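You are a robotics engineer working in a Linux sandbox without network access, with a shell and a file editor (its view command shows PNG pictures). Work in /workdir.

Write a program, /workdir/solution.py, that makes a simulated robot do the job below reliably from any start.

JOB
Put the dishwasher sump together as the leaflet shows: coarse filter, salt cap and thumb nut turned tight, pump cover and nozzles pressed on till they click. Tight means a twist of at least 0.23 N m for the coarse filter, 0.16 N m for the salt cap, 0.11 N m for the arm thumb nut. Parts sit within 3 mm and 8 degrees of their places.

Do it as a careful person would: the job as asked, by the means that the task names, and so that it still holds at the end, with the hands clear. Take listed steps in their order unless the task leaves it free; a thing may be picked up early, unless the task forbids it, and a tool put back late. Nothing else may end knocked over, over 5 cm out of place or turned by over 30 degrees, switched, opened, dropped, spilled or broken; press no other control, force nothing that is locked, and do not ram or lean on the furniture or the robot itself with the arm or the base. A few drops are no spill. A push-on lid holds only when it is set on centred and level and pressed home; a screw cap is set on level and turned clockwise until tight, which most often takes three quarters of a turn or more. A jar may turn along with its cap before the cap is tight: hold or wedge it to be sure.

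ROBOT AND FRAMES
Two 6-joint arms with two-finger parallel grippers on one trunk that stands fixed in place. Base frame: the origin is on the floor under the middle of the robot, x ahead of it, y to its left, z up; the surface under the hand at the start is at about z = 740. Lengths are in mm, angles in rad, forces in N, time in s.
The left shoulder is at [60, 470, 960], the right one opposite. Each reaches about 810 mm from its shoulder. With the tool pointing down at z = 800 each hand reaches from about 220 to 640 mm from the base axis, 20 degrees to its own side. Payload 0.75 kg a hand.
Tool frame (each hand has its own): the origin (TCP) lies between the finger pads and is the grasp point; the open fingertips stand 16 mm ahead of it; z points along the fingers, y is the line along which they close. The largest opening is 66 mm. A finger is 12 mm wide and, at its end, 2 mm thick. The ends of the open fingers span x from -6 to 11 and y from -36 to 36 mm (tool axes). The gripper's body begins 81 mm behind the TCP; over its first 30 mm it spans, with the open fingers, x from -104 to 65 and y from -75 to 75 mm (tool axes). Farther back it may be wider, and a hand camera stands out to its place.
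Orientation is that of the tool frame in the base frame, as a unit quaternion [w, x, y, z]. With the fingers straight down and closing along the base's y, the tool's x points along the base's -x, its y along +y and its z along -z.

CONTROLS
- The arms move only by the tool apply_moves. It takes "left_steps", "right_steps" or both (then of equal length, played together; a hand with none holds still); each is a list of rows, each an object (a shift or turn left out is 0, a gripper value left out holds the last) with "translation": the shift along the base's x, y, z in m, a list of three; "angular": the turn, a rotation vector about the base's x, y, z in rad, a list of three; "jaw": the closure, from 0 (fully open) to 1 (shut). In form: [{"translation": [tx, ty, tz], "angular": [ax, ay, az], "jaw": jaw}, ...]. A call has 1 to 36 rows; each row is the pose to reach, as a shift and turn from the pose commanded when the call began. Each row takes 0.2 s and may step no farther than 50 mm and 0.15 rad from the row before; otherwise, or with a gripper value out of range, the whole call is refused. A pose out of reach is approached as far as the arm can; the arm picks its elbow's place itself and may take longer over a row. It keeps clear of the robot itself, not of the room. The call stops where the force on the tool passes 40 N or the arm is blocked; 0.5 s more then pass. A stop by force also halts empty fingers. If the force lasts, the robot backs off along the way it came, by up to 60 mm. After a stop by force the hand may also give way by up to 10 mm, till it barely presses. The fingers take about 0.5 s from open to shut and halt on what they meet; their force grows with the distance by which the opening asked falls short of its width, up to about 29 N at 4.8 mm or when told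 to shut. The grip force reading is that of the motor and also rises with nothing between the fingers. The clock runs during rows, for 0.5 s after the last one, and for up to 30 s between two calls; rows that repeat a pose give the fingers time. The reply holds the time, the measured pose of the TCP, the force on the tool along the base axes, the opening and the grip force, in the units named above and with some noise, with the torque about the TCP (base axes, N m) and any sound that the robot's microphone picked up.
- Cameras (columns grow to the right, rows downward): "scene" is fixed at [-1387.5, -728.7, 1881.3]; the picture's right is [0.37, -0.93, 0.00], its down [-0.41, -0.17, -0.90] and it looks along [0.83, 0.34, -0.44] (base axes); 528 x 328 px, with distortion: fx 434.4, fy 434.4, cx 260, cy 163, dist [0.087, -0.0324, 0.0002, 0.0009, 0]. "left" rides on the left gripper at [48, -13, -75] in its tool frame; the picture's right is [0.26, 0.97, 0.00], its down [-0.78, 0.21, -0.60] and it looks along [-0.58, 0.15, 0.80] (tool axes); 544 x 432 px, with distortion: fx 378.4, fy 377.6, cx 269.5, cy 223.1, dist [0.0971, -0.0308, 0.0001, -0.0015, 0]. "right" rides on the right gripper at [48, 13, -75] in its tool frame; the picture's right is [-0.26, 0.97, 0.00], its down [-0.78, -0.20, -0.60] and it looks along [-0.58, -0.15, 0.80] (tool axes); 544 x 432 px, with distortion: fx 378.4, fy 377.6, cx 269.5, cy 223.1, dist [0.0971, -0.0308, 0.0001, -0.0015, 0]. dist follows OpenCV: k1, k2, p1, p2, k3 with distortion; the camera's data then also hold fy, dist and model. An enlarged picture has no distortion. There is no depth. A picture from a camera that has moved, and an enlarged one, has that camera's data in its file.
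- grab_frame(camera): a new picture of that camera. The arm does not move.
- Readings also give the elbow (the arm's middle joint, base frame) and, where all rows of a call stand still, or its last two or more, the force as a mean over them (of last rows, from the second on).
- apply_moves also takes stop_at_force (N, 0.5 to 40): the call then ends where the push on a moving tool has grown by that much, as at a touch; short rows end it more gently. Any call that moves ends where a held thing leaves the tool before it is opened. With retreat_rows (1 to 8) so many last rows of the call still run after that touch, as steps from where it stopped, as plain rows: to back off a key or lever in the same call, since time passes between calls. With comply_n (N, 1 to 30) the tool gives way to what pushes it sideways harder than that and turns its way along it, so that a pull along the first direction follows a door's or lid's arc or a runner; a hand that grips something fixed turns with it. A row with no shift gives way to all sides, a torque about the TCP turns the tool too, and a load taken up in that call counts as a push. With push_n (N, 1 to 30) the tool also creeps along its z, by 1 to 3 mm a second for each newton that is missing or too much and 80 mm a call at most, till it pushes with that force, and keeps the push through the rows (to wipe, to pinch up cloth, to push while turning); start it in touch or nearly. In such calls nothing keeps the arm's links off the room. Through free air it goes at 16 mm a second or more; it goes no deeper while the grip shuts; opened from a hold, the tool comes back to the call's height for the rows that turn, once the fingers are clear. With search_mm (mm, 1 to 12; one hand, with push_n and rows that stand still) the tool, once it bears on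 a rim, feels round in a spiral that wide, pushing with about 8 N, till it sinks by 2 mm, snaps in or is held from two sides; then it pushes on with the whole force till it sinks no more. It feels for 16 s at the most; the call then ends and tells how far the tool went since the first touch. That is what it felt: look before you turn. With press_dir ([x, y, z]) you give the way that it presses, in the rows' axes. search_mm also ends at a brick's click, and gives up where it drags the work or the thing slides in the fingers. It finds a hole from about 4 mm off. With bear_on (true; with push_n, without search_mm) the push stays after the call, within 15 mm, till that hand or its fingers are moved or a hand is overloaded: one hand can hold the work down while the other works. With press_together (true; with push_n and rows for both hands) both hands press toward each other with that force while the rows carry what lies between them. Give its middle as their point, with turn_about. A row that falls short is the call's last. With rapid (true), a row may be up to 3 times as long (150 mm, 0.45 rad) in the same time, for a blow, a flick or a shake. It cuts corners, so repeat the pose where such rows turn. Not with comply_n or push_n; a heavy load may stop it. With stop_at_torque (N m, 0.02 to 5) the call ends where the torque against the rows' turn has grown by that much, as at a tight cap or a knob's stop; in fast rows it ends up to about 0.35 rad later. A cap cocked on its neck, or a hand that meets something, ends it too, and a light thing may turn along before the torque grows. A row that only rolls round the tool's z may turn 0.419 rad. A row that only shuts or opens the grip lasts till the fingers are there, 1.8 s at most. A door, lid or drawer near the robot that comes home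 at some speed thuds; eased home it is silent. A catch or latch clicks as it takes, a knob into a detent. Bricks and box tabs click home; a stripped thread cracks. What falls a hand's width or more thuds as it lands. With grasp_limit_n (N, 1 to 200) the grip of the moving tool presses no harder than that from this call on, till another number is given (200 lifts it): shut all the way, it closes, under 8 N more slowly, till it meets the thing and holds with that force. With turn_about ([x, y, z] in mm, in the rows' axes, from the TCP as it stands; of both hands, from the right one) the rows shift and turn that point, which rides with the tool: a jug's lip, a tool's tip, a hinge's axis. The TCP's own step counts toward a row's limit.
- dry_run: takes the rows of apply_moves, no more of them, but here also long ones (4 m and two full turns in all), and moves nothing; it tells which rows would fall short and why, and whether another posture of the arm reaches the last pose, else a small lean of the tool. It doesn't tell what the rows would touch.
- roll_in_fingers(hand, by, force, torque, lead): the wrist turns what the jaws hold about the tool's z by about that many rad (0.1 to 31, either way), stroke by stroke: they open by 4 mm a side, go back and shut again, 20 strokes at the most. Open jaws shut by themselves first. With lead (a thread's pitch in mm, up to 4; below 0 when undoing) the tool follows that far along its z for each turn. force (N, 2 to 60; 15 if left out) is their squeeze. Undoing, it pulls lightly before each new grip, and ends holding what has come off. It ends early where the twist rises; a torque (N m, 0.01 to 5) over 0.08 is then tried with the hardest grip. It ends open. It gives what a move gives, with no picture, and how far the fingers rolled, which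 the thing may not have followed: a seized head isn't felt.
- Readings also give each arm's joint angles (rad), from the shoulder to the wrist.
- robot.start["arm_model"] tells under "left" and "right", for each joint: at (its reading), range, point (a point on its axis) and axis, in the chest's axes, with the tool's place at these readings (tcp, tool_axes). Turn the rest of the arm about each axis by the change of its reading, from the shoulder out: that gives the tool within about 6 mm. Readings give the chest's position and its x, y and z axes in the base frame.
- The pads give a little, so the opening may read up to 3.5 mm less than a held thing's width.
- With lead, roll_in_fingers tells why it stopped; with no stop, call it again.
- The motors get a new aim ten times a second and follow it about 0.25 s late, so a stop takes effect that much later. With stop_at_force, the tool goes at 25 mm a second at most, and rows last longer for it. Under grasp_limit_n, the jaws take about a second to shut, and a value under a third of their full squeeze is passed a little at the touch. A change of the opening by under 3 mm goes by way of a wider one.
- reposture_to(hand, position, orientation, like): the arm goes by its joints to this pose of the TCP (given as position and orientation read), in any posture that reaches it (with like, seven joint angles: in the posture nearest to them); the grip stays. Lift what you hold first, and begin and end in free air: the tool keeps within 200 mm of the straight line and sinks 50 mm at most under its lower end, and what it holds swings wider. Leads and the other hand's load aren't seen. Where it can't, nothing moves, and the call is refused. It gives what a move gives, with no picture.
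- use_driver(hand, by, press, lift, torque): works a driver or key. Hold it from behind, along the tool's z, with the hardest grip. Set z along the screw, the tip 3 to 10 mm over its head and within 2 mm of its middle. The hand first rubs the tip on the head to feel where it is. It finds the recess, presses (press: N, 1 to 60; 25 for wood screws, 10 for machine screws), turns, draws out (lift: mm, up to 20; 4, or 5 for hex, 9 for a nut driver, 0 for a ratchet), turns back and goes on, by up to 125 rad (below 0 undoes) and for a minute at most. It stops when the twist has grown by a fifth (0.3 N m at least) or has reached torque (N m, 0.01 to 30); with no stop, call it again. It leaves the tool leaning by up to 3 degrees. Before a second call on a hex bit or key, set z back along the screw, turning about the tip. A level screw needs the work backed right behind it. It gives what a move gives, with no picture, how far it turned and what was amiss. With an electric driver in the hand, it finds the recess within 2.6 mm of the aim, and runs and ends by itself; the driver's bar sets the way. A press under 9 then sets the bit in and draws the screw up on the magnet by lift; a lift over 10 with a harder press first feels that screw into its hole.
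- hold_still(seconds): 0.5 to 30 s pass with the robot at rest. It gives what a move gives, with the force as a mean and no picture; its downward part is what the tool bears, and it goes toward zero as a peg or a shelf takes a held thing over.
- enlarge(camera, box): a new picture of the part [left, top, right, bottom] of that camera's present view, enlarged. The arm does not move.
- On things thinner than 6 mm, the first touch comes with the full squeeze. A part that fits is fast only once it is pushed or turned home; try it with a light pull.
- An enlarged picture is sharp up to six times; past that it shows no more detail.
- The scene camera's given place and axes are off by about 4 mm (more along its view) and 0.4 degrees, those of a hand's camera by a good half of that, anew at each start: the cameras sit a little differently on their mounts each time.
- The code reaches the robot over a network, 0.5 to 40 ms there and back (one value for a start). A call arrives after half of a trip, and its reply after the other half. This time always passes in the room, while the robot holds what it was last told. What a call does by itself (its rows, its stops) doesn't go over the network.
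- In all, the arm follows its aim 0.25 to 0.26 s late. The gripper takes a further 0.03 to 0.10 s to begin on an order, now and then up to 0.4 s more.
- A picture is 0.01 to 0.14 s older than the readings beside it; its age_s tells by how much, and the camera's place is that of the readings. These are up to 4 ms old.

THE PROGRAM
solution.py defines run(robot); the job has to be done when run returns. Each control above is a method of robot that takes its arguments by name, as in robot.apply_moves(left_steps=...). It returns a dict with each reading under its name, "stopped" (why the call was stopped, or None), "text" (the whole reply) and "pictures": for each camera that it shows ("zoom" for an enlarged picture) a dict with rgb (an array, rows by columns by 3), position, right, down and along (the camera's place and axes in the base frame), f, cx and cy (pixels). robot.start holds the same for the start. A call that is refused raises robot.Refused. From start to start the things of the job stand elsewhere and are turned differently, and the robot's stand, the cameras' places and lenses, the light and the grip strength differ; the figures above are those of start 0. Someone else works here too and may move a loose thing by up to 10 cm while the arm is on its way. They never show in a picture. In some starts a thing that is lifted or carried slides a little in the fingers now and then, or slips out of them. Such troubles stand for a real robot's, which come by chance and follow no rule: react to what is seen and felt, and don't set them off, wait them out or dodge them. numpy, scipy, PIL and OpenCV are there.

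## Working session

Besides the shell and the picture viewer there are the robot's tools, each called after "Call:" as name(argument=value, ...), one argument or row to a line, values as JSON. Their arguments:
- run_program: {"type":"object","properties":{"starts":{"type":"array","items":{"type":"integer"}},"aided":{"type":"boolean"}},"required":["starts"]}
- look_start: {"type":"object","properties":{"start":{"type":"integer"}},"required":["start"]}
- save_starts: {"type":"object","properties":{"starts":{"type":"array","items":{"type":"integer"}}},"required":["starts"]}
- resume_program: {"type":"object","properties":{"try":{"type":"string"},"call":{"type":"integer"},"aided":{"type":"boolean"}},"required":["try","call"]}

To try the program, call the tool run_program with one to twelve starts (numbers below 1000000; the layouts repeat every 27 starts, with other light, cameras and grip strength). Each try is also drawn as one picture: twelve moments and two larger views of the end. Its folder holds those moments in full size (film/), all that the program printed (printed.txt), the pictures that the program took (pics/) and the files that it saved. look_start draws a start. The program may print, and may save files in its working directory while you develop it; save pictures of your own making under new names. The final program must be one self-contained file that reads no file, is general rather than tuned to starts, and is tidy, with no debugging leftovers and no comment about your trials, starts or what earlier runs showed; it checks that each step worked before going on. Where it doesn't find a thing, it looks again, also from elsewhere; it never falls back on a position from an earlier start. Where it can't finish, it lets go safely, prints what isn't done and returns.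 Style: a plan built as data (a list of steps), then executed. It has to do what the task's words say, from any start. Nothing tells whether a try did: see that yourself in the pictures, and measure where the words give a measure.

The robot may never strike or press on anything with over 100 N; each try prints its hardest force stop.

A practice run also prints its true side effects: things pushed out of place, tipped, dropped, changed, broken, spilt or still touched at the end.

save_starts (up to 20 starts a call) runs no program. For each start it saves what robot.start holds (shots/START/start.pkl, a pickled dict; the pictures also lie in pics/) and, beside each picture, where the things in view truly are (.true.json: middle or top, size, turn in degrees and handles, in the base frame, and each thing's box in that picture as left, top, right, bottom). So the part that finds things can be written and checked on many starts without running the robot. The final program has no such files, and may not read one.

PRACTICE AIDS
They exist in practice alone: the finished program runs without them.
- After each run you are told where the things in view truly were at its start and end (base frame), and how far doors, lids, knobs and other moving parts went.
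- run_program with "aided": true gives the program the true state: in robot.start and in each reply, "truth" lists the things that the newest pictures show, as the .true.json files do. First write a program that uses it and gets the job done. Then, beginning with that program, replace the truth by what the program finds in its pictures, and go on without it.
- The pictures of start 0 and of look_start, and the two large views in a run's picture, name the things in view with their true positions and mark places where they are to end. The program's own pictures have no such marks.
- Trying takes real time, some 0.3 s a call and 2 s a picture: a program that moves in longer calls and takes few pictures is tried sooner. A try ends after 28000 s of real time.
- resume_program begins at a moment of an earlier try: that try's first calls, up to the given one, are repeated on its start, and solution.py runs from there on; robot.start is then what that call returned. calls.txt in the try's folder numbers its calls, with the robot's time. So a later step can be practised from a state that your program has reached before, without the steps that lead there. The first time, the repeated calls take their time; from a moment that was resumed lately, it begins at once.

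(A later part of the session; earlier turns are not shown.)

```bash
cd /workdir; cat src/a_geom.py src/b_view.py
```

```text
import itertools
import math
from dataclasses import dataclass
from functools import cached_property

import cv2
import numpy as np
from scipy.optimize import least_squares
from scipy.spatial import ConvexHull
from scipy.spatial.transform import Rotation

# ---------------------------------------------------------------- poses (4 x 4, mm)

UP = np.array([0.0, 0.0, 1.0])


def turn(vector):
    return cv2.Rodrigues(np.asarray(vector, float))[0]


def turn_of(matrix):
    return Rotation.from_matrix(matrix[:3, :3]).as_rotvec()


def pose(position=(0, 0, 0), axes=None, yaw=0.0):
    result = np.eye(4)
    result[:3, :3] = turn(UP * yaw) if axes is None else axes
    result[:3, 3] = position
    return result


def inverse(frame):
    return pose(-frame[:3, :3].T @ frame[:3, 3], frame[:3, :3].T)


def carry(frame, points):
    return np.asarray(points, float) @ frame[:3, :3].T + frame[:3, 3]


def nudge(twist):
    """The pose of a shift (first three values) and a turn (last three)."""
    return pose(twist[:3], turn(twist[3:]))


def twist_of(frame):
    return np.r_[frame[:3, 3], turn_of(frame)]


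def shifted(frame, shift):
    return pose(frame[:3, 3] + shift, frame[:3, :3])


def yaw_of(frame):
    return math.atan2(frame[1, 0], frame[0, 0])


def wrap(angle, period=2 * math.pi):
    return (angle + period / 2) % period - period / 2


def unit(vectors):
    return vectors / np.maximum(np.linalg.norm(vectors, axis=-1, keepdims=True), 1e-9)


def heading(angle):
    return np.array([math.cos(angle), math.sin(angle), 0.0])


# ---------------------------------------------------------------- shapes

class Shape:
    """A solid made of turned profiles and convex blocks. It can be ray-cast and lists its edges."""

    def __init__(self):
        self.bands, self.band_colours = np.zeros((0, 6)), np.zeros((0, 3))
        self.circles, self.lines, self.blocks = [], [], []

    def lathe(self, profile, colour, at=(0, 0)):
        """Add a profile of (radius, height[, shade of the band up to here]) turned about the upright axis."""
        for before, here in zip(profile, profile[1:]):
            level = abs(here[0] - before[0]) / math.hypot(here[0] - before[0], here[1] - before[1])
            shade = here[2] if len(here) > 2 else 0.78 + 0.22 * level
            self.bands = np.vstack([self.bands, [*at, *before[:2], *here[:2]]])
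            self.band_colours = np.vstack([self.band_colours, np.array(colour) * shade])
        self.circles += [(*at, *point[:2]) for point in profile if point[0] > 0]
        return self

    def block(self, corners, colour, holes=()):
        """Add the convex hull of these corners, less upright round holes (x, y, radius)."""
        hull = ConvexHull(corners)
        for face, neighbours in enumerate(hull.neighbors):
            for k, other in enumerate(neighbours):
                if other > face and hull.equations[face, :3] @ hull.equations[other, :3] < 0.9999:
                    self.lines.append(hull.points[np.sort(np.delete(hull.simplices[face], k))])
        planes = np.unique(hull.equations.round(6), axis=0)
        self.blocks.append((planes, np.outer(0.78 + 0.22 * planes[:, 2], colour), holes))
        return self

    def prism(self, outline, low, high, colour, holes=()):
        return self.block([(x, y, z) for z in (low, high) for x, y in outline], colour, holes)

    def cast(self, origin, rays):
        """Where each ray first meets the solid (in ray lengths; inf if never), and the colour there."""
        depth, colour = np.full(len(rays), np.inf), np.zeros((len(rays), 3))
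        with np.errstate(all="ignore"):
            if len(self.bands):
                hits = self._band_hits(origin, rays)
                depth, colour = hits.min(0), self.band_colours[hits.argmin(0)]
            for planes, colours, holes in self.blocks:
                slope = planes[:, :3] @ rays.T
                cross = -(planes[:, :3] @ origin + planes[:, 3])[:, None] / slope
                entry = np.where(slope < 0, cross, -np.inf)
                hit = entry.max(0)
                good = (hit > 0) & (hit < np.where(slope > 0, cross, np.inf).min(0)) & (hit < depth)
                for x, y, radius in holes:
                    good &= np.hypot(origin[0] + hit * rays[:, 0] - x, origin[1] + hit * rays[:, 1] - y) > radius
                depth[good], colour[good] = hit[good], colours[entry.argmax(0)[good]]
        return depth, colour

    def _band_hits(self, origin, rays):
        x, y, r0, z0, r1, z1 = self.bands.T[:, :, None]
        dx, dy, dz = rays.T
        ox, oy, flat = origin[0] - x, origin[1] - y, (z0 == z1)[:, 0]
        hits = np.full((len(x), len(rays)), np.inf)
        t = (z0[flat] - origin[2]) / dz
        radius = np.hypot(ox[flat] + t * dx, oy[flat] + t * dy)
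        hits[flat] = np.where(((radius - r0[flat]) * (radius - r1[flat]) <= 0) & (t > 0), t, np.inf)
        ox, oy, r0, z0, r1, z1 = (value[~flat] for value in (ox, oy, r0, z0, r1, z1))
        flare = (r1 - r0) / (z1 - z0)
        base = r0 + flare * (origin[2] - z0)
        a = dx * dx + dy * dy - (flare * dz) ** 2
        b = ox * dx + oy * dy - base * flare * dz
        root = np.sqrt(b * b - a * (ox * ox + oy * oy - base * base))
        for t in ((root - b) / a, (-root - b) / a):
            z = origin[2] + t * dz
            hits[~flat] = np.minimum(hits[~flat], np.where(((z - z0) * (z - z1) <= 0) & (t > 0), t, np.inf))
        return hits

    def edges(self, eye, spacing):
        """Points and tangents along all creases and along the outlines seen from the eye."""
        lines, points, tangents = list(self.lines), [], []
        for x, y, r0, z0, r1, z1 in self.bands[self.bands[:, 3] != self.bands[:, 5]]:
            away = math.hypot(eye[0] - x, eye[1] - y)
            touch = r0 + (r1 - r0) / (z1 - z0) * (eye[2] - z0)
            if abs(touch) < away:
                for side in (-1, 1):
                    out = heading(math.atan2(eye[1] - y, eye[0] - x) + side * math.acos(touch / away))
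                    lines.append(np.array([(x, y, z0) + r0 * out, (x, y, z1) + r1 * out]))
        for start, end in lines:
            count = int(math.dist(start, end) / spacing + 0.613)
            points.append(start + np.outer((np.arange(count) + 0.5) / max(count, 1), end - start))
            tangents.append(np.tile(unit(end - start), (count, 1)))
        for x, y, radius, z in self.circles:
            angle = np.linspace(0, 2 * math.pi, int(2 * math.pi * radius / spacing) + 4, endpoint=False)
            out = np.c_[np.cos(angle), np.sin(angle), 0 * angle]
            points.append((x, y, z) + radius * out)
            tangents.append(np.cross(UP, out))
        return np.vstack(points), np.vstack(tangents)

    @cached_property
    def skeleton(self):
        """Points along the creases."""
        return self.edges(np.array([0, 0, 1e4]), 5.0)[0]

    @cached_property
    def middle(self):
        return (self.skeleton.min(0) + self.skeleton.max(0)) / 2

    @cached_property
    def radius(self):
        return np.linalg.norm(self.skeleton - self.middle, axis=1).max()

    @cached_property
    def relief(self):
        """Close points all over the top."""
        low, high = self.skeleton.min(0), self.skeleton.max(0)
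        eye = np.array([0, 0, 2e4])
        rays = (np.mgrid[low[0]:high[0]:1.4, low[1]:high[1]:1.4, :1].reshape(3, -1).T - eye) / eye[2]
        depth = self.cast(eye, rays)[0]
        return eye + rays[np.isfinite(depth)] * depth[np.isfinite(depth), None]


def rounded(length, width, radius=0.0, at=(0, 0)):
    """The outline of a rectangle with round corners."""
    return [(at[0] + sx * (length / 2 - radius + radius * math.cos(angle)),
             at[1] + sy * (width / 2 - radius + radius * math.sin(angle)))
            for sx in (-1, 1) for sy in (-1, 1) for angle in np.linspace(0, math.pi / 2, 5 if radius else 1)]


# ---------------------------------------------------------------- pictures and edge fitting

class Picture:
    """One picture with its lens. Points are in the camera's frame: x right, y down, z along."""

    def __init__(self, data):
        self.rgb = cv2.GaussianBlur(np.asarray(data["rgb"], np.float32), (0, 0), 0.7)
        self.size = np.array(self.rgb.shape[1::-1])
        self.focal = np.array([data["f"], data.get("fy", data["f"])], float)
        self.centre = np.array([data["cx"], data["cy"]], float) - 0.5
        self.lens = np.array(data.get("dist", np.zeros(5)), float)
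        axes = np.array([data["right"], data["down"], data["along"]], float).T
        self.read = pose(data["position"], Rotation.from_matrix(axes).as_matrix())

    def project(self, points):
        depth = np.maximum(points[..., 2], 1.0)
        x, y = np.clip(points[..., 0] / depth, -1.3, 1.3), np.clip(points[..., 1] / depth, -1.3, 1.3)
        k1, k2, p1, p2, k3 = self.lens
        r2 = x * x + y * y
        gain = 1 + r2 * (k1 + r2 * (k2 + r2 * k3))
        bent = (x * gain + 2 * p1 * x * y + p2 * (r2 + 2 * x * x), y * gain + p1 * (r2 + 2 * y * y) + 2 * p2 * x * y)
        return np.stack(bent, -1) * self.focal + self.centre

    def rays(self, pixels):
        flat = ((np.asarray(pixels, float) - self.centre) / self.focal).reshape(-1, 1, 2)
        flat = cv2.undistortPoints(flat, np.eye(3), self.lens)[:, 0]
        return np.c_[flat, np.ones(len(flat))]

    def holds(self, pixels, margin=3):
        return ((pixels > margin) & (pixels < self.size - 1 - margin)).all(-1)

    def sample(self, pixels, image=None):
        grid = np.asarray(pixels, np.float32).reshape(len(pixels), -1, 2)
        image = self.rgb if image is None else image
        values = cv2.remap(image, grid, None, cv2.INTER_LINEAR, borderMode=cv2.BORDER_REPLICATE)
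        return values.reshape(np.shape(pixels)[:-1] + image.shape[2:])


def cast_all(things, rays):
    """Depth, colour and index of what each ray meets first among (shape, pose in the camera) pairs."""
    depth, colour, index = np.full(len(rays), np.inf), np.zeros((len(rays), 3)), np.full(len(rays), -1)
    for k, (shape, frame) in enumerate(things):
        hit, paint = shape.cast(inverse(frame)[:3, 3], rays @ frame[:3, :3])
        nearer = hit < depth
        depth[nearer], colour[nearer], index[nearer] = hit[nearer], paint[nearer], k
    return depth, colour, index


@dataclass
class Fit:
    frame: np.ndarray       # the shape's pose in the camera
    weight: np.ndarray      # what the edges tell about its six twists (inverse covariance)
    pull: np.ndarray        # which way they would still move it (weight times twist)
    share: float            # the share of the expected edges that were found
    count: int              # how many were expected


class Outline:
    """The edges of a shape that a picture should show, each with the change of colour across it."""

    def __init__(self, picture, shape, frame, others=(), spacing=4.0, clear=2.0):
        self.picture, self.frame = picture, frame
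        self.step = spacing * np.linalg.norm(frame[:3, 3]) / picture.focal[0]
        points, tangents = shape.edges(inverse(frame)[:3, 3], self.step)
        seen = carry(frame, points)
        self.index = np.flatnonzero(picture.holds(picture.project(seen)) & (seen[:, 2] > 20))
        points, tangents, seen = points[self.index], tangents[self.index], seen[self.index]
        along = unit(picture.project(carry(frame, points + 0.1 * tangents)) - picture.project(seen))
        self.points, self.normals = points, along[:, ::-1] * (-1, 1)
        self.change, self.known = np.zeros((len(points), 3)), np.zeros(len(points), bool)
        if not len(points):
            return
        rays = seen / seen[:, 2:]
        aside = np.c_[self.normals / picture.focal, np.zeros(len(rays))]
        things = [(shape, frame), *others]
        depth, colour, index = (value.reshape(3, len(rays), *value.shape[1:]) for value in
                                cast_all(things, np.vstack([rays, rays - 0.4 * aside, rays + 0.4 * aside])))
        self.change, self.known = colour[2] - colour[1], (index[1:] >= 0).all(0)
        keep = (depth[0] > seen[:, 2] - 0.6) & (index[1:] == 0).any(0)
        keep &= ~self.known | (np.linalg.norm(self.change, axis=1) > 18)
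        if others:
            wide = cast_all(others, np.vstack([rays - clear * aside, rays + clear * aside]))[0].reshape(2, -1)
            keep &= wide.min(0) > seen[:, 2] - 0.6
        self.select(keep)

    def select(self, keep):
        for name in ("points", "normals", "change", "known", "index"):
            setattr(self, name, getattr(self, name)[keep])
        return self

    def pixels(self, frame=None):
        return self.picture.project(carry(self.frame if frame is None else frame, self.points))

    def slopes(self):
        """How far each edge moves across itself (pixels) for each of the shape's six twists."""
        base, steps = self.pixels(), np.diag([0.01] * 3 + [1e-4] * 3)
        return np.stack([((self.pixels(self.frame @ nudge(step)) - base) * self.normals).sum(1) / step.sum()
                         for step in steps], 1)

    def strength(self, gradient):
        """How well these colour gradients (edges x places x 3) suit each edge."""
        signed = (gradient * unit(self.change)[:, None]).sum(2)
        return np.where(self.known[:, None], signed, np.linalg.norm(gradient, axis=2))

    def crossings(self, reach):
        """The strength of the edges found across each expected one, and how far off they lie."""
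        offsets = np.arange(-reach - 2, reach + 3.0)
        along = self.normals[:, ::-1] * (-1, 1)
        grid = self.pixels()[:, None] + self.normals[:, None] * offsets[:, None]
        profile = sum(self.picture.sample(grid + k * along[:, None]) for k in (-1.5, 0, 1.5)) / 3
        strength = self.strength((profile[:, 2:] - profile[:, :-2]) / 2)
        before, here, after = strength[:, :-2], strength[:, 1:-1], strength[:, 2:]
        peak = (here > before) & (here >= after) & (here > 2.0)
        fine = 0.5 * (before - after) / np.minimum(before - 2 * here + after, -1e-6)
        return np.where(peak, here, 0.0), offsets[2:-2] + np.where(peak, fine, 0.0)

    def best_shift(self, reach):
        """The shift of the whole outline in the picture (pixels) that suits best."""
        image = cv2.GaussianBlur(self.picture.rgb, (0, 0), 1.0)
        steps = np.arange(-reach, reach + 1, max(1.5, reach / 18))
        shifts = np.stack(np.meshgrid(steps, steps), -1).reshape(-1, 2)
        grid = self.pixels()[:, None] + shifts
        across = 1.2 * self.normals[:, None]
        strength = self.strength(self.picture.sample(grid + across, image) - self.picture.sample(grid - across, image))
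        return shifts[np.tanh(strength / 16).sum(0).argmax()]

    def adjust(self, reach, prior, stiffness):
        """Move the shape to the edges found within reach (pixels), held toward a prior pose by that stiffness."""
        slopes, (strength, offsets) = self.slopes(), self.crossings(reach)
        drift, twist, rows = twist_of(inverse(prior) @ self.frame), np.zeros(6), np.arange(len(slopes))
        for slack in np.geomspace(reach * 0.7, max(0.8, reach / 5), 6):
            merits = np.tanh(strength / 10) * np.exp(-0.5 * ((offsets - (slopes @ twist)[:, None]) / slack) ** 2)
            found, merit = offsets[rows, merits.argmax(1)], merits.max(1)
            weight, pull = slopes.T @ (slopes * merit[:, None]), slopes.T @ (merit * found)
            twist = np.linalg.solve(weight + stiffness, pull - stiffness @ drift)
        share = np.mean((np.abs(found - slopes @ twist) < 1.2 + self.picture.focal[0] / 2000) & (merit > 0.12))
        return Fit(self.frame @ nudge(twist), weight, pull - weight @ twist, float(share), len(found))


def fit_shape(picture, shape, prior, doubt, others=()):
    """Fit a shape's edges to a picture, given its expected pose and the covariance of its six twists."""
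    fit, stiffness = Fit(prior, np.zeros((6, 6)), np.zeros(6), 0.0, 0), np.linalg.inv(doubt)
    outline = Outline(picture, shape, prior, others)
    if len(outline.points) < 8:
        return fit
    slopes, frame = outline.slopes(), prior
    blur = np.sqrt(np.quantile(((slopes @ doubt) * slopes).sum(1), 0.8))
    if blur > 3.5:
        shift = outline.best_shift(min(3 * blur, 90))
        frame = frame @ nudge(np.linalg.solve(slopes.T @ slopes + stiffness, slopes.T @ (outline.normals @ shift)))
    for reach in (14, 8, 5, 3)[int(blur < 9) + int(blur < 2):]:
        outline = Outline(picture, shape, frame, others)
        if len(outline.points) < 8:
            break
        fit = outline.adjust(reach, prior, stiffness)
        frame = fit.frame
    return fit
```

```bash
cd /workdir; cat src/c_arm.py src/d_parts.py src/e_world.py
```

```text
# ---------------------------------------------------------------- the arm's geometry

class Arm:
    """Six joints from the shoulder out, counted alike for both sides."""

    LINKS = ((0, 0, 0), (0, 0, 0), (59.55, 0, 300), (0, 0, 200), (0, 0, 100), (0, 0, 104.7))
    AXES = (2, 1, 1, 2, 1, 2)
    FINGERS = 95.0
    LOW = np.array([-2.9, -1.75, 0.48, -2.9, 0.2, -2.98])
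    HIGH = np.array([2.9, 1.205, 2.9, 2.9, 2.1, 2.98])

    def __init__(self, side, start):
        self.side = side
        self.signs = np.array([-1, 1, 1, -1, 1, -1]) if side == "left" else np.ones(6)
        self.shoulder = np.round(np.add(start["chest position"], start["arm_model"][side]["point"][1]))

    def frames(self, joints):
        frame, frames = pose(self.shoulder), []
        for link, axis, angle in zip(self.LINKS, self.AXES, joints):
            frame = frame @ pose(link, turn(np.eye(3)[axis] * angle))
            frames.append(frame)
        return frames + [frame @ pose((0, 0, self.FINGERS))]

    def tool(self, joints):
        return self.frames(joints)[-1]

    def slopes(self, joints):
        """The shift of the TCP and the turn of the tool (base axes) for each joint."""
        frames = self.frames(joints)
        axes = np.array([frame[:3, axis] for frame, axis in zip(frames, self.AXES)])
        levers = frames[-1][:3, 3] - np.array([frame[:3, 3] for frame in frames[:6]])
        return np.c_[np.cross(axes, levers), axes].T

    def solve(self, tool):
        """The joints that put the tool there, elbow up; not numbers where it is out of reach."""
        x, y, z = tool[:3, 3] - (self.LINKS[5][2] + self.FINGERS) * tool[:3, 2] - self.shoulder
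        upper, lower = math.hypot(*self.LINKS[2]), self.LINKS[3][2] + self.LINKS[4][2]
        crook = math.atan2(self.LINKS[2][0], self.LINKS[2][2])
        cosine = (x * x + y * y + z * z - upper ** 2 - lower ** 2) / (2 * upper * lower)
        if abs(cosine) > 1:
            return np.full(6, np.nan)
        bend, waist = math.acos(cosine), math.atan2(y, x)
        lean = math.atan2(math.hypot(x, y), z) - math.atan2(lower * math.sin(bend), upper + lower * cosine)
        wrist = (turn((0, 0, waist)) @ turn((0, lean + bend, 0))).T @ tool[:3, :3]
        return np.array([waist, lean - crook, bend + crook, math.atan2(wrist[1, 2], wrist[0, 2]),
                         math.acos(min(1.0, max(-1.0, wrist[2, 2]))), math.atan2(wrist[2, 1], -wrist[2, 0])])

    def allows(self, joints):
        return bool((joints > self.LOW).all() and (joints < self.HIGH).all())

    def reading(self, reply):
        """The joints of a reply, made finer by its tool position."""
        joints = np.delete(reply[self.side + "_joint angles"], 2) * self.signs
        slopes = self.slopes(joints)[:3]
        miss = reply[self.side + "_position"] - self.tool(joints)[:3, 3]
        return joints + slopes.T @ np.linalg.solve(slopes @ slopes.T + 4e4 * np.eye(3), miss)

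# ---------------------------------------------------------------- the things of the job (mm, from their feet)

DECK = 46.0
FILTER_NECK, SALT_NECK, PUMP_WELL, SPINDLE, PIN = (-68, -8), (86, -32), (10, -44), (10, 34), (-96, 44)
INNER_PEG, OUTER_PEG, BLADE = 60.2, 106.3, 11.2


def sump_shape():
    grey, holes = (160, 162, 165), [(*FILTER_NECK, 23.2), (*SALT_NECK, 19.8)]
    shape = Shape().prism(rounded(240, 150, 10.2), 41.2, DECK, grey, holes)
    shape.prism(rounded(228.6, 138.8, 2), 3.6, 41.2, np.multiply(grey, 0.75), holes)
    shape.lathe([(26, DECK), (26, 56.5), (23.2, 56.5, 1.08), (23.2, 7, 0.55), (0, 7, 0.35)], grey, FILTER_NECK)
    shape.lathe([(23.8, DECK), (23.8, 61.7), (19.8, 61.7, 1.08), (19.8, 35, 0.55), (0, 35, 0.4)], grey, SALT_NECK)
    shape.lathe([(21.5, DECK), (21.5, 55.8, 0.55), (19.3, 55.8, 0.72), (19.3, DECK + 0.1, 0.35),
                 (2, DECK + 0.1, 0.8), (2, 61.4, 0.7), (0, 61.4, 1.3)], grey, PUMP_WELL)
    shape.lathe([(17.9, DECK), (13.4, 55, 0.88), (13.4, 84, 0.88), (6.9, 84, 1), (6.9, 116.3, 0.85), (0, 116.3, 1.05)],
                grey, SPINDLE)
    shape.lathe([(2.7, DECK), (2.7, 56.8), (0, 56.8, 1.1)], grey, PIN)
    for y in (-60, 60):
        shape.prism(rounded(76, 4.4, 0, (-68, y)), DECK, 50.2, grey)
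    return shape


def rest_shape():
    wood = (205, 160, 100)
    shape = Shape().prism(rounded(34, 66), 0, 3, np.multiply(wood, 0.85))
    for x in (-14.1, 14.1):
        shape.prism(rounded(5.8, 66, 0, (x, 0)), 3, 9, wood)
    return shape


def screen_shape():
    mesh, holes = (135, 135, 130), [(0, -8, 26.8), (-28, 44, 3.9)]
    shape = Shape().prism(rounded(84, 128, 8), 0, 2.2, mesh, holes)
    for x, y, radius in holes:
        shape.lathe([(radius, 2.2), (radius, 0)], mesh, (x, y))
    return shape.prism(rounded(32, 8, 0, (10, 42)), 2.2, 20, (70, 72, 75))


def spray_arm_shape():
    grey = (165, 168, 170)
    shape = Shape().lathe([(18.5, 0), (18.5, 13), (7.4, 13, 1), (7.4, 0, 0.5)], grey)
    for side in (-1, 1):
        widths = ((12, 12.4), (46, 15.5), (115.7, 11), (122, 7))
        shape.prism([(side * x, edge * y) for x, y in widths for edge in (-1, 1)], 1.2, BLADE, grey)
        for peg in (INNER_PEG, OUTER_PEG):
            shape.lathe([(3.9, BLADE), (3.9, 19), (0, 19)], (95, 96, 98), (side * peg, 0))
    return shape


def round_shape(colour, *profile):
    return Shape().lathe(profile, colour)


def nozzle_shape(colour, height):
    return round_shape(colour, (8, 0), (8, height - 4, 0.75), (4.5, height, 0.9), (1.55, height, 1), (0, height, 0.25))


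def finger_shape(opening):
    shape = Shape()
    for side in (-1, 1):
        tip = [(x, side * (opening / 2 + y), 15.65) for x in (-1.64, 8.39) for y in (0, 1.8)]
        root = [(x, side * (opening / 2 + y), -42) for x in (-21.7, 19.95) for y in (5.5, 27.1)]
        shape.block(tip + root, (45, 45, 45))
    return shape


def knuckle_shape(opening):
    shape, profile = Shape(), ((22, -34), (31, -46), (33, -56), (26, -72), (-30, -72), (-30, -45))
    for side in (-1, 1):
        shape.block([(x, side * (opening / 2 + y), z) for x, z in profile for y in (3, 27)], (45, 45, 45))
    return shape


SHAPES = {
    "sump": sump_shape(),
    "seal rest": rest_shape(),
    "seal": round_shape((40, 40, 38), *[(28.4 + round(2 * math.sin(k * math.pi / 4), 6),
                                         2 - round(2 * math.cos(k * math.pi / 4), 6), 1) for k in range(9)]),
    "impeller": round_shape((215, 200, 155), (16.6, 0), (16.6, 2.2, 0.7), (6.3, 2.2, 0.8), (6.3, 26, 0.85),
                            (2.75, 26, 1.15), (2.75, 1, 0.4)),
    "flat screen": screen_shape(),
    "pump cover": round_shape((228, 226, 218), (25.4, 0), (25.4, 28.9, 0.82), (24, 30.3, 0.92), (8.5, 30.3, 1),
                              (8.5, 32, 0.9), (0, 32, 1)),
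    "fine filter": round_shape((225, 225, 215), (22.8, 0), (22.8, 58, 0.9), (19.8, 58, 1), (19.8, 2, 0.6), (0, 2, 0.3)),
    "salt cap": round_shape((80, 165, 80), (28.2, 0), (28.2, 17.5, 0.7), (27, 19, 0.8), (0, 19, 1)),
    "bearing ring": round_shape((200, 60, 50), (13.8, 0), (13.8, 9, 0.7), (7.4, 9, 1), (7.4, 0, 0.5)),
    "coarse filter": round_shape((40, 135, 130), (18.5, 0), (18.5, 45.3, 0.6), (25.6, 45.3, 0.6), (25.6, 51.2, 0.8),
                                 (16, 51.2, 1), (16, 2, 0.5)).prism(rounded(44, 8), 51.2, 65, (40, 135, 130)),
    "spray arm": spray_arm_shape(),
    "thumb nut": round_shape((95, 96, 98), (14.8, 0), (14.8, 15, 0.55), (13.1, 17, 0.7), (0, 17, 1)),
    "blue nozzle": nozzle_shape((55, 100, 190), 15),
    "orange nozzle": nozzle_shape((250, 140, 50), 19),
}

# ---------------------------------------------------------------- what is known, and how well (a Kalman filter)

def adjoint(frame):
    """Turns a twist given in a frame into the same twist in that frame's parent."""
    axes = frame[:3, :3]
    return np.block([[axes, np.cross(np.eye(3), frame[:3, 3]) @ axes], [np.zeros((3, 3)), axes]])


def covariance(spread, about):
    """The covariance of twists that spread so far along and round the axes of a frame."""
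    return adjoint(about) @ np.diag(np.square(spread)) @ adjoint(about).T


class World:
    """The joint errors of both arms and the poses of all things, with their common covariance."""

    def __init__(self):
        self.members, self.doubt = [], np.zeros((0, 0))

    def admit(self, member, spread):
        """Take in a member with six unknowns, and tell where they stand among all."""
        self.members.append(member)
        self.doubt = np.pad(self.doubt, (0, 6))
        slots = slice(len(self.doubt) - 6, len(self.doubt))
        self.loosen(slots, spread)
        return slots

    def loosen(self, slots, spread, about=np.eye(4)):
        self.doubt[slots, slots] += covariance(spread, about)

    def between(self, base, thing):
        """A thing's pose in another, and how its twist depends on the unknowns."""
        (here, here_slopes), (there, there_slopes) = base.locate(), thing.locate()
        frame = inverse(here) @ there
        return frame, there_slopes - adjoint(inverse(frame)) @ here_slopes

    def learn(self, base, thing, frame, weight, pull=np.zeros(6)):
        """Take in a measure of a thing's pose in another; the weight is its inverse covariance."""
        change = np.zeros(len(self.doubt))
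        for _ in range(3):
            expected, slopes = self.between(base, thing)
            gain = self.doubt @ slopes.T @ np.linalg.inv(np.eye(6) + weight @ slopes @ self.doubt @ slopes.T)
            step = gain @ (weight @ (twist_of(inverse(expected) @ frame) + slopes @ change) + pull) - change
            for member in self.members:
                member.correct(step[member.slots])
            change += step
        self.doubt -= gain @ weight @ slopes @ self.doubt
        self.doubt = (self.doubt + self.doubt.T) / 2


class Thing:
    """Something with a pose in its parent: the room (None), a hand or another thing."""

    def __init__(self, world, name, parent, frame, spread):
        self.world, self.name, self.parent, self.frame = world, name, parent, frame
        self.slots = world.admit(self, spread)

    @property
    def shape(self):
        return SHAPES[self.name]

    def locate(self):
        if self.parent is None:
            frame, slopes = self.frame, np.zeros((6, len(self.world.doubt)))
        else:
            frame, slopes = self.parent.locate()
            frame, slopes = frame @ self.frame, adjoint(inverse(self.frame)) @ slopes
        slopes[:, self.slots] += np.eye(6)
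        return frame, slopes

    def pose(self):
        return self.frame if self.parent is None else self.parent.pose() @ self.frame

    def correct(self, twist):
        self.frame = self.frame @ nudge(twist)

    def loosen(self, spread, about=np.eye(4)):
        self.world.loosen(self.slots, spread, about)

    def hand_to(self, parent):
        """From now on it rides with another parent."""
        frame, slopes = self.world.between(parent, self)
        mapping = np.eye(len(self.world.doubt))
        mapping[self.slots] = slopes
        self.parent, self.frame, self.world.doubt = parent, frame, mapping @ self.world.doubt @ mapping.T

    def put(self, parent, frame, spread, about=np.eye(4)):
        """Forget where it was: it is about here."""
        self.parent, self.frame = parent, frame
        self.world.doubt[self.slots], self.world.doubt[:, self.slots] = 0, 0
        self.loosen(spread, about)
```

```bash
cd /workdir; cat src/f_hand.py src/g_eyes.py
```

```text
# ---------------------------------------------------------------- one hand: moving it past the joints' friction

DOWN = np.diag([-1.0, 1.0, -1.0])
FULL_OPENING = 66.0
ROLL = np.array([0, 0, 0, 0, 0, 1.0])
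STILL, SINKING = np.zeros(6, int), np.array([0, 1, 0, 0, 0, 0])       # the ways that the joints go


def between_poses(start, end, share):
    axes = turn(share * turn_of(end[:3, :3] @ start[:3, :3].T)) @ start[:3, :3]
    return pose(start[:3, 3] + share * (end[:3, 3] - start[:3, 3]), axes)


class Hand:
    """Poses given to and by a hand are true ones; joints are as the motors read them."""

    STIFFNESS = np.array([135, 265, 227, 75, 70, 8.0]) * 1000       # N mm for a radian
    WIGGLE = 0.026

    def __init__(self, robot, world, side):
        self.robot, self.world, self.side = robot, world, side
        self.arm = Arm(side, robot.start)
        self.errors = np.zeros(6)
        self.slots = world.admit(self, np.radians([1.2, 1.0, 1.0, 2.5, 2.0, 2.8]))
        model = robot.start["arm_model"][side]
        tool = pose(np.add(model["tcp"], robot.start["chest position"]),
                    Rotation.from_matrix(np.transpose(model["tool_axes"])).as_matrix())
        self.whole = Picture(robot.start["pictures"][side])
        self.mount = inverse(tool) @ self.whole.read
        self.camera = Thing(world, "camera", self, self.mount, [1.6, 1.6, 2.5, 0.004, 0.004, 0.004])
        self.trims, self.opening, self.held = np.zeros(3), FULL_OPENING, None
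        self.note(robot.start)
        self.aim = self.joints
        self.reset()

    def locate(self):
        tool, slopes = self.pose(), np.zeros((6, len(self.world.doubt)))
        slopes[:, self.slots] = np.kron(np.eye(2), tool[:3, :3].T) @ self.arm.slopes(self.joints + self.errors)
        return tool, slopes

    def pose(self):
        return self.arm.tool(self.joints + self.errors)

    def correct(self, change):
        self.errors = self.errors + change

    def solve(self, tool):
        return self.arm.solve(tool) - self.errors

    def reaches(self, tool):
        return self.arm.allows(self.solve(tool))

    def note(self, reply):
        self.reply, self.joints = reply, self.arm.reading(reply)
        self.width = reply[self.side + "_width"]
        self.force = np.array(reply[self.side + "_wrist_force"])
        self.torque = np.array(reply[self.side + "_ft_torque"])

    def reset(self):
        """Give the arm an absolute aim where it stands, so that its commanded pose is known."""
        self.aim = self.joints + self.lag(self.joints, STILL)
        tool = self.arm.tool(self.aim)
        orientation = np.roll(Rotation.from_matrix(tool[:3, :3]).as_quat(), 1)
        self.note(self.robot.reposture_to(hand=self.side, position=tool[:3, 3].tolist(), orientation=orientation.tolist()))

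    def lag(self, joints, ways):
        """How far the aim has to lead each joint that goes up (1), down (-1) or stays (0)."""
        lever = np.linalg.norm(self.arm.frames(joints)[5][:2, 3] - self.arm.shoulder[:2]) / 1000
        middle = np.array([0, -0.1 - 2.65 * lever, -0.39, 0, 0, 0])
        half = np.array([0.14, 0.26 + 1.67 * lever, 0.39, 0.04, 0.1, 0])
        return np.radians(middle + ways * half) + self.trims[ways[1]] * np.eye(6)[1]

    def play(self, aims, openings=None, **options):
        """Send these joint aims as rows, with more rows where they lie far apart. Tell why it stopped, if it did."""
        rows, last = [], self.aim
        for aim, opening in zip(aims, [self.opening] * len(aims) if openings is None else openings):
            steps = np.array([self.arm.slopes(joints) @ (aim - last) for joints in np.linspace(last, aim, 4)])
            count = int((np.linalg.norm(steps.reshape(4, 2, 3), axis=2) / (42, 0.115)).max()) + 1
            rows += [(last + (aim - last) * (k + 1) / count, opening) for k in range(count)]
            last = aim
        while rows:
            start, steps = self.arm.tool(self.aim), []
            while rows and len(steps) < 36 and (not steps or np.linalg.norm(steps[-1]["angular"]) < 2.2):
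                self.aim, self.opening = rows.pop(0)
                tool = self.arm.tool(self.aim)
                steps.append({"translation": ((tool[:3, 3] - start[:3, 3]) / 1000).tolist(),
                              "angular": turn_of(tool[:3, :3] @ start[:3, :3].T).tolist(),
                              "jaw": float(np.clip(1 - self.opening / FULL_OPENING, 0, 1))})
            self.note(self.robot.apply_moves(**{self.side + "_steps": steps}, **options))
            if self.reply["stopped"]:
                self.aim = self.joints
                return self.reply["stopped"]
        return None

    def lead(self, path, push=0.0, least=7e-4, ways=STILL):
        """The aims that take the joints along a path, with a push downward (N), and the ways they last go."""
        aims, mark = [], self.joints
        for joints in path:
            moved = abs(joints - mark) > least
            ways, mark = np.where(moved, np.sign(joints - mark), ways).astype(int), np.where(moved, joints, mark)
            if not aims:
                aims.append(self.joints + self.lag(self.joints, ways) + self.pushing(self.joints, push))
            aims.append(joints + self.lag(joints, ways) + self.pushing(joints, push))
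        return aims, ways

    def pushing(self, joints, force):
        """How far the aim has to lead the joints for that push downward (N)."""
        return -force * self.arm.slopes(joints)[2] / self.STIFFNESS

    def wiggled(self, aims):
        """The robot lets its joints' aims stray until the tool's turn is half a degree off; a roll clears that."""
        aims = [*aims, aims[-1]]
        return [aim + self.WIGGLE * ROLL * ((len(aims) - k + 1) % 2) for k, aim in enumerate(aims)]

    def follow(self, path, rest=1):
        """Go along a path of joints in free air, and learn from the miss in height how large the friction is."""
        aims, ways = self.lead(path)
        aims = self.wiggled(aims)
        stopped = self.play(aims + aims[-1:] * rest)
        if rest and not stopped:
            rise = self.arm.slopes(self.joints)[2]
            self.trims[ways[1]] += 0.3 * np.clip(rise @ (path[-1] - self.joints), -3, 3) / rise[1]
        return stopped

    def line(self, tool, step, start=None):
        start = self.pose() if start is None else start
        count = int(math.dist(start[:3, 3], tool[:3, 3]) / step) + 1
        return [self.solve(between_poses(start, tool, (k + 1) / count)) for k in range(count)]

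    def glide(self, tool, step=12.0, rest=1):
        return self.follow(self.line(tool, step), rest)

    def steer(self, path, push=0.0, rest=1, **options):
        """Go along a path with the aim leading the joints as it does now, and a further push downward (N)."""
        lead = self.aim - self.joints
        aims = self.wiggled([joints + lead + self.pushing(joints, push) for joints in path])
        return self.play(aims + aims[-1:] * rest, **options)

    def lower(self, tool, point, tolerance, tries=6):
        """Come down to a pose from just above. The light wrist joints keep a point of the tool over its place."""
        for attempt in range(tries + 1):
            miss = carry(tool, point) - carry(self.pose(), point)
            trace("lower", miss=miss)
            if miss[2] > -0.6 and np.linalg.norm(miss[:2]) < tolerance:
                return True
            if attempt == tries:
                return False
            drop = min(0.0, max(miss[2], 0.6 * miss[2] - 1.5))
            joints = self.solve(shifted(self.pose(), drop * UP))
            frame, slopes = self.arm.tool(joints + self.errors), self.arm.slopes(joints + self.errors)[:, 3:]
            shifts = slopes[:2] + np.cross(slopes[3:].T, frame[:3, :3] @ point).T[:2]
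            wanted = np.r_[miss[:2], 20 * turn_of(tool[:3, :3] @ frame[:3, :3].T)]
            joints[3:] += np.linalg.lstsq(np.vstack([shifts, 20 * slopes[3:]]), wanted, rcond=None)[0]
            if not np.isfinite(joints).all() or self.steer([(self.joints + joints) / 2, joints][int(drop > -5):]):
                return False

    def grip(self, opening, rows=3, **options):
        self.play([self.aim] * rows, [opening] * rows, **options)

    def look(self, box=None):
        """A new picture from this hand, whole or enlarged; it also tells where the joints are just now."""
        if box is None:
            picture = self.whole = Picture(self.robot.grab_frame(camera=self.side)["pictures"][self.side])
        else:
            picture = Picture(self.robot.enlarge(camera=self.side, box=box)["pictures"]["zoom"])
        self.joints = self.arm.solve(picture.read @ inverse(self.mount))
        return picture

# ---------------------------------------------------------------- measuring things in the hands' pictures

TABLE = 740.0


class Eyes:
    """Keeps the things seen so far and measures them anew."""

    def __init__(self, world):
        self.world, self.things = world, []
        self.table = Thing(world, "table", None, pose((0, 0, TABLE)), [0, 0, 0.5, 0, 0, 0])

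    def scenery(self, hand, shape, frame, but=None):
        """The fingers and the things that may hide a shape or lie behind it, with their poses in the camera."""
        own, view = inverse(hand.camera.frame), inverse(hand.camera.pose())
        found = [(finger_shape(hand.width), own), (knuckle_shape(hand.width), own)]
        middle = carry(frame, shape.middle)
        for thing in self.things:
            there = view @ thing.pose()
            centres = np.array([middle, carry(there, thing.shape.middle)])
            sizes = np.arcsin(np.minimum(np.array([shape.radius, thing.shape.radius]) / np.linalg.norm(centres, axis=1), 1))
            if thing is not but and math.acos(min(1.0, unit(centres[0]) @ unit(centres[1]))) < sizes.sum():
                found.append((thing.shape, there))
        return found

    @staticmethod
    def floor(picture, shape, frame):
        """The covariance of a fit's twists that no number of edges takes away, since the shapes are not exact."""
        middle = carry(frame, shape.middle)
        distance = np.linalg.norm(middle)
        blur = 0.04 + 0.2 * distance / picture.focal[0]
        way = frame[:3, :3].T @ middle / distance
        floor = np.diag(np.square([blur] * 3 + [2 * blur / shape.radius] * 3))
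        floor[:3, :3] += np.outer(way, way) * (2 * blur * distance / shape.radius) ** 2
        return adjoint(pose(shape.middle)) @ floor @ adjoint(pose(shape.middle)).T

    def measure(self, hand, picture, thing, slack=np.zeros(6)):
        """Fit a thing in a picture. It may have moved by the slack (six twists) since it was last known."""
        frame, slopes = self.world.between(hand.camera, thing)
        doubt = slopes @ self.world.doubt @ slopes.T + np.diag(np.square(slack)) + self.floor(picture, thing.shape, frame)
        return fit_shape(picture, thing.shape, frame, doubt, self.scenery(hand, thing.shape, frame, thing))

    def accept(self, hand, picture, thing, fit):
        soften = np.linalg.inv(np.eye(6) + fit.weight @ self.floor(picture, thing.shape, fit.frame))
        self.world.learn(hand.camera, thing, fit.frame, soften @ fit.weight, soften @ fit.pull)

    def sight(self, hand, picture, thing, slack=np.zeros(6), enough=0.45):
        """Measure a thing and take that in, if enough of its edges are there."""
        fit = self.measure(hand, picture, thing, slack)
        seen = fit.share >= enough and fit.count >= 12
        if seen:
            thing.loosen(slack)
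            self.accept(hand, picture, thing, fit)
        trace("sight", hand=hand, picture=picture, thing=thing, fit=fit, seen=seen)
        return seen

    def zoom(self, hand, thing, margin=1.5):
        """An enlarged picture of a thing, or the whole view if its middle is not in it."""
        whole = hand.whole
        middle = carry(inverse(hand.camera.pose()) @ thing.pose(), thing.shape.middle)
        if middle[2] < 20 or not whole.holds(whole.project(middle)):
            return hand.look()
        half = np.clip(margin * thing.shape.radius * whole.focal[0] / middle[2], 45, whole.size[1] / 2) * whole.size / whole.size[1]
        centre = np.clip(whole.project(middle), half, whole.size - half)
        return hand.look([int(round(value)) for value in (*(centre - half), *(centre + half))])

    def sight_fingers(self, hand, picture):
        """The dark fingers against what lies behind them tell how the camera sits on its mount."""
        shape, knuckles = finger_shape(hand.width), knuckle_shape(hand.width)
        prior, slopes = self.world.between(hand.camera, hand)
        frame, stiffness = prior, np.linalg.inv(slopes @ self.world.doubt @ slopes.T)
        for reach in (22, 14, 8, 5, 3):
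            outline = Outline(picture, shape, frame, [(knuckles, frame)])
            outline.select(~outline.known)
            inside = cast_all([(shape, frame)], picture.rays(outline.pixels() + outline.normals))[2] >= 0
            outline.change, outline.known = np.where(inside[:, None], -1.0, 1.0) * np.ones(3), np.ones(len(inside), bool)
            fit = outline.adjust(reach, prior, stiffness)
            frame = fit.frame
        trace("fingers", hand=hand, picture=picture, fit=fit)
        if fit.share > 0.5:
            soften = np.linalg.inv(np.eye(6) + fit.weight @ np.diag(np.square([0.2, 0.15, 0.3, 0.003, 0.003, 0.003])))
            self.world.learn(hand.camera, hand, fit.frame, soften @ fit.weight, soften @ fit.pull)
        return fit.share > 0.5
```

```bash
cd /workdir; cat src/h_room.py src/i_work.py; cat dev/dbg.py
```

```text
# ---------------------------------------------------------------- where there is room for a hand

def box_points(xs, ys, zs, spacing=13.0):
    return np.array(list(itertools.product(*[np.linspace(low, high, int((high - low) / spacing) + 2)
                                             for low, high in (xs, ys, zs)])))


def hand_points(side, opening):
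    """Points all over a hand (tool frame), and what share of a margin each needs."""
    points, aside = [], -13 if side == "left" else 13
    for share in (0, 0.06, 0.14, 0.25, 0.4, 0.6, 0.8, 1):
        for x, y, sign in itertools.product((-2.5 - 19.5 * share, 3.4, 9 + 12 * share), (5.5 * share, 2.3 + 25 * share), (-1, 1)):
            points.append((x, sign * (opening / 2 + y), 16 - 58 * share))
    for sign in (-1, 1):
        points.extend(box_points((-28, 32), (opening / 2 + 3, opening / 2 + 28), (-62, -50), 16) * (1, sign, 1))
    points = np.vstack([points, box_points((-25, 25), (-75, 75), (-94, -81)),
                        box_points((30, 66), (aside - 20, aside + 20), (-95, -70), 19),
                        box_points((-104, -25), (-23, 23), (-125, -90), 18),
                        box_points((-35, 35), (-45, 45), (-190, -110), 31)])
    return points, np.clip(0.15 + (16 - points[:, 2]) / 90, 0, 1)


class Room:
    """A map of the heights over the table, grown by a number of margins."""

    CELL, CORNER, SIZE = 2.0, np.array([100.0, -640.0]), (420, 640)
    MARGINS = np.array([0.0, 2, 4, 6, 10, 14, 20])

    def __init__(self, fixed, things):
        heights = fixed.copy()
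        for thing in things:
            points = carry(thing.pose(), thing.shape.relief)
            np.maximum.at(heights, self.cells(points), points[:, 2].astype(np.float32))
        self.grown = np.array([cv2.dilate(heights, self.disc(margin)) + margin / 2 for margin in self.MARGINS])

    @classmethod
    def disc(cls, radius):
        steps = np.arange(-int(radius / cls.CELL), int(radius / cls.CELL) + 1) * cls.CELL
        return (np.hypot(steps, steps[:, None]) <= radius + 0.5).astype(np.uint8)

    @classmethod
    def cells(cls, points):
        index = np.round((points[..., :2] - cls.CORNER) / cls.CELL).astype(int)
        return index[..., 0].clip(0, cls.SIZE[0] - 1), index[..., 1].clip(0, cls.SIZE[1] - 1)

    def clearance(self, points, shares=1.0):
        """The margin (mm, up to 20) that all these points keep; below 0 where they are inside something."""
        over = points[:, 2] - self.grown[(slice(None), *self.cells(points))]
        margins = np.where(over[0] > 0, self.MARGINS[(over > 0).sum(0) - 1] + 1, np.maximum(over[0], -20))
        return min(20.0, np.where(margins > 0, margins / shares, margins).min())

    def hand_clearance(self, hand, joints, cloud, lift=0.0):
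        """The margin of a hand's points and of its forearm."""
        frames = hand.arm.frames(joints + hand.errors)
        forearm = np.linspace(frames[2][:3, 3], frames[5][:3, 3], 14)[:, None] + unit(
            np.array([(0, 0, -1.0), (1, 0, -0.6), (-1, 0, -0.6), (0, 1, -0.6), (0, -1, -0.6)])) * 42
        return min(self.clearance(carry(frames[-1], cloud[0]) + lift * UP, cloud[1]), self.clearance(forearm.reshape(-1, 3)))

# ---------------------------------------------------------------- taking and carrying

class Trouble(Exception):
    """A step did not work."""


@dataclass(frozen=True)
class Grip:
    """Where the fingers take a part."""

    width: float                # of the part between them
    tips: float                 # height of the fingertips over its foot
    at: tuple = (0, 0)
    ways: tuple = None          # the directions in the part toward which the tool may lean; any if None

    def tool(self, way, tilt):
        """The tool's pose in the part when it leans that way by that much."""
        tip = 3.4 + 3 * min(tilt / 0.45, 1)
        axes = turn(UP * way) @ turn((0, -tilt, 0)) @ DOWN
        return pose((*self.at, self.tips + (8.4 - tip) * math.sin(tilt)), axes) @ pose((-tip, 0, -15.65))

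    @property
    def opening(self):
        return min(FULL_OPENING, self.width + 12)


TILTS = np.radians([0, 6, 12, 18, 24, 30, 35, 40, 45, 50, 55])
WAYS = np.radians(np.arange(-180, 180, 10))


class Cell:
    """The robot at its table."""

    def __init__(self, robot):
        self.robot, self.world = robot, World()
        self.eyes = Eyes(self.world)
        self.hands = [Hand(robot, self.world, side) for side in ("left", "right")]
        self.fixed = np.full(Room.SIZE, TABLE - 1, np.float32)

    def room(self, *without):
        held = [hand.held for hand in self.hands]
        return Room(self.fixed, [thing for thing in self.eyes.things if thing not in (*without, *held)])

    @staticmethod
    def cloud(hand):
        """The points of a hand and of what it holds."""
        points, shares = hand_points(hand.side, max(hand.width, hand.opening))
        if hand.held:
            load = carry(hand.held.frame, hand.held.shape.skeleton)
            points, shares = np.vstack([points, load]), np.r_[shares, np.ones(len(load))]
        return points, np.maximum(shares, 0.7)

    @staticmethod
    def raised(hand, joints, height):
        """The joints for the same tool at that height, drawn toward the shoulder where it doesn't reach."""
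        tool = hand.arm.tool(joints + hand.errors)
        inward = unit((hand.arm.shoulder - tool[:3, 3]) * (1, 1, 0))
        for back in range(0, 200, 3):
            lifted = hand.solve(shifted(tool, max(0, height - tool[2, 3]) * UP + back * inward))
            if hand.arm.allows(lifted) or not back and height <= tool[2, 3]:
                return lifted
        return joints

    def travel(self, hand, tool, rest=3):
        """Go up as far as needed, over, and down to a pose."""
        room, cloud, goal = self.room(), self.cloud(hand), hand.solve(tool)
        if not np.isfinite(goal).all():
            raise Trouble("out of reach")
        heights = hand.pose()[2, 3], tool[2, 3]
        for level in np.arange(min(heights), max(*heights, 1000) + 20, 15):
            first, last = self.raised(hand, hand.joints, level), self.raised(hand, goal, level)
            over = np.linspace(first, last, int(max(abs(last - first) / (0.03, 0.04, 0.05, 0.1, 0.1, 0.15))) + 2)
            if all(room.hand_clearance(hand, joints, cloud) >= 15 for joints in over):
                break
        up = [self.raised(hand, hand.joints, height) for height in np.arange(level, heights[0] + 1, -28)[::-1]]
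        down = [self.raised(hand, goal, height) for height in np.arange(level, heights[1] + 1, -28)]
        stopped = hand.follow([*up, *down, goal], rest)
        trace("travel", hand=hand, level=level, tool=tool)
        if stopped:
            raise Trouble(f"the {hand.side} arm was stopped on its way: {stopped}")

    def park(self, hand):
        tool = pose((330, math.copysign(420, hand.arm.shoulder[1]), 1080), DOWN)
        if math.dist(hand.pose()[:3, 3], tool[:3, 3]) > 30:
            self.travel(hand, tool, rest=0)

    def vantage(self, hand, target, distance, azimuth, tilt=0.0):
        """A clear pose, as near as can be to the given one, from which the camera sees a point above the fingers."""
        room, cloud = self.room(), self.cloud(hand)
        radial = math.atan2(*(target - hand.arm.shoulder)[1::-1])
        options = itertools.product((0, 30, 60, 100, 150), (0, 0.3, 0.6, 1), np.arange(-0.3, 1.0, 0.1))
        for farther, swing, lean in sorted(options, key=lambda o: o[0] / 150 + o[1] + abs(o[2] - tilt)):
            axes = turn(UP * (azimuth + swing * wrap(radial - azimuth))) @ turn((0, -lean, 0)) @ DOWN
            eye = pose(axes=axes) @ hand.camera.frame
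            tool = pose(target - carry(eye, (distance + farther) * unit(np.array([0, -0.28, 1]))), axes)
            if hand.reaches(tool) and room.hand_clearance(hand, hand.solve(tool), cloud) >= 15:
                return tool
        return None

    def rate(self, hand, room, tool, cloud, hover):
        """How well a hand can come down to a pose from that much higher: its margin less some costs, or None."""
        joints, above = hand.solve(tool), hand.solve(shifted(tool, hover * UP))
        if not (hand.arm.allows(joints) and hand.arm.allows(above)):
            return None
        margin, elbow = room.hand_clearance(hand, joints, cloud, lift=2.0), min(joints[2], above[2])
        return min(margin, 14) - 3 * max(0, 5 - margin) - 1.2 * abs(joints[5]) - 2 * abs(joints[3]) - 16 * max(0, 0.85 - elbow)

    def best_way(self, hand, room, grip, frame, tilt, ways, hover):
        """The best rating of a grip on a part at this pose, and its way."""
        cloud = hand_points(hand.side, grip.opening)
        ratings = [(self.rate(hand, room, frame @ grip.tool(way, tilt), cloud, hover), way) for way in ways]
        return max((rating for rating in ratings if rating[0] is not None), default=(-math.inf, 0.0))

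import pickle, time as _time
_T0 = _time.time(); _PICS = []
def _draw(pic, things, scale=1.5):
    im = cv2.resize(np.clip(pic.rgb, 0, 255).astype(np.uint8)[:, :, ::-1], None, fx=scale, fy=scale, interpolation=cv2.INTER_CUBIC)
    for k, (sh, fr) in enumerate(things):
        o = Outline(pic, sh, fr, [t for j, t in enumerate(things) if j != k], spacing=4)
        if len(o.points):
            for u in (o.pixels() + .5) * scale - .5: cv2.circle(im, tuple(np.round(u * 8).astype(int)), 5, (0, 0, 255) if k else (255, 0, 255), -1, cv2.LINE_AA, 3)
    return im
_LOG = []
def say(*a):
    line = ' '.join(np.array2string(x, precision=2, suppress_small=True, max_line_width=300) if isinstance(x, np.ndarray) else f'{x:.2f}' if isinstance(x, float) else str(x) for x in a)
    _LOG.append(f'[{len(_REC.log) - 1}] ' + line)
def deg(t): return np.asarray(t) * [1, 1, 1, 57.3, 57.3, 57.3]
def trace(tag, **k):
    if tag == 'sight':
        fit, hand, thing = k['fit'], k['hand'], k['thing']
        say('sight', hand.side, thing.name, k['seen'], fit.share, fit.count, 'f', int(k['picture'].focal[0]), deg(twist_of(thing.frame)))
        _REC.log[-1][2].setdefault('fits', []).append((thing.name, fit.frame, inverse(hand.camera.frame), hand.width))
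    elif tag == 'fingers': say('fingers', k['hand'].side, k['fit'].share)
    elif tag == 'travel': say('travel', k['hand'].side, k['level'], 'miss', k['hand'].pose()[:3, 3] - k['tool'][:3, 3])
    else: say(tag, *[y for n, x in k.items() for y in (n, x.side if isinstance(x, Hand) else x.name if isinstance(x, Thing) else x)])
class Recorder:
    def __init__(s, robot):
        global _REC
        s._r, s.start, s.Refused, s.log = robot, robot.start, robot.Refused, [('start', {}, robot.start)]; _REC = s
    def __getattr__(s, name):
        if name.startswith('__'): raise AttributeError(name)
        def call(**kw):
            out = getattr(s._r, name)(**kw); s.log.append((name, kw, dict(out)))
            if 'left_width' in out:
                for line in out['text'].split('\n'):
                    if not line.startswith(('time', 'left_', 'right_', 'left joints', 'right joints', 'chest', 'stops so', 'stopped in')): say('TEXT', line)
            if out.get('stopped'): say('STOPPED', out['stopped'])
            return out
        return call
    def save(s):
        for n, k, o in s.log:
            for p in o.get('pictures', {}).values():
                if n != 'start': p['jpg'] = cv2.imencode('.png', np.asarray(p.pop('rgb')))[1]
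        pickle.dump(s.log, open('log.pkl', 'wb')); open('trace.txt', 'w').write('\n'.join(_LOG) + '\n')
TRUE_NAMES = {'dishwasher sump': 'sump', 'sump seal': 'seal', 'pump impeller': 'impeller', 'arm thumb nut': 'thumb nut'}
def from_truth(cell, truth):
    for t in truth:
        name = TRUE_NAMES.get(t['name'], t['name']); c = np.array([*t['centre'][:2], t['foot_top_z'][0] - 740])
        if name in SHAPES:
            if not any(x.name == name and ('nozzle' not in name or math.dist(x.frame[:3, 3], c) < 20) for x in cell.eyes.things):
                cell.eyes.things.append(Thing(cell.world, name, cell.eyes.table, pose(c, yaw=math.radians(t['yaw'])), [4, 4, 0.05, 0.001, 0.001, 0.03]))
        else:
            g = np.mgrid[-.5:.5:60j, -.5:.5:60j, :1].reshape(3, -1).T * t['size']; p = carry(pose(c, yaw=math.radians(t['yaw'])), g)
            np.maximum.at(cell.fixed, Room.cells(p), np.float32(t['foot_top_z'][1]))

class _P(pickle.Pickler):
    def persistent_id(s, o):
        if isinstance(o, Recorder): return 'robot'
        if isinstance(o, type) and o.__module__ == Cell.__module__: return o.__name__
class _U(pickle.Unpickler):
    def persistent_load(s, k): return _REC if k == 'robot' else globals()[k]
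def keep(obj, tag=''):
    n = len(_REC.log) - 1; say('KEEP', tag)
    with open(f'state_{n}.pkl', 'wb') as f: _P(f, 2).dump(obj)
def resume(run, n):
    import glob
    return _U(open(glob.glob(f'/workdir/runs/{run}*/state_{n}.pkl')[0], 'rb')).load()
```

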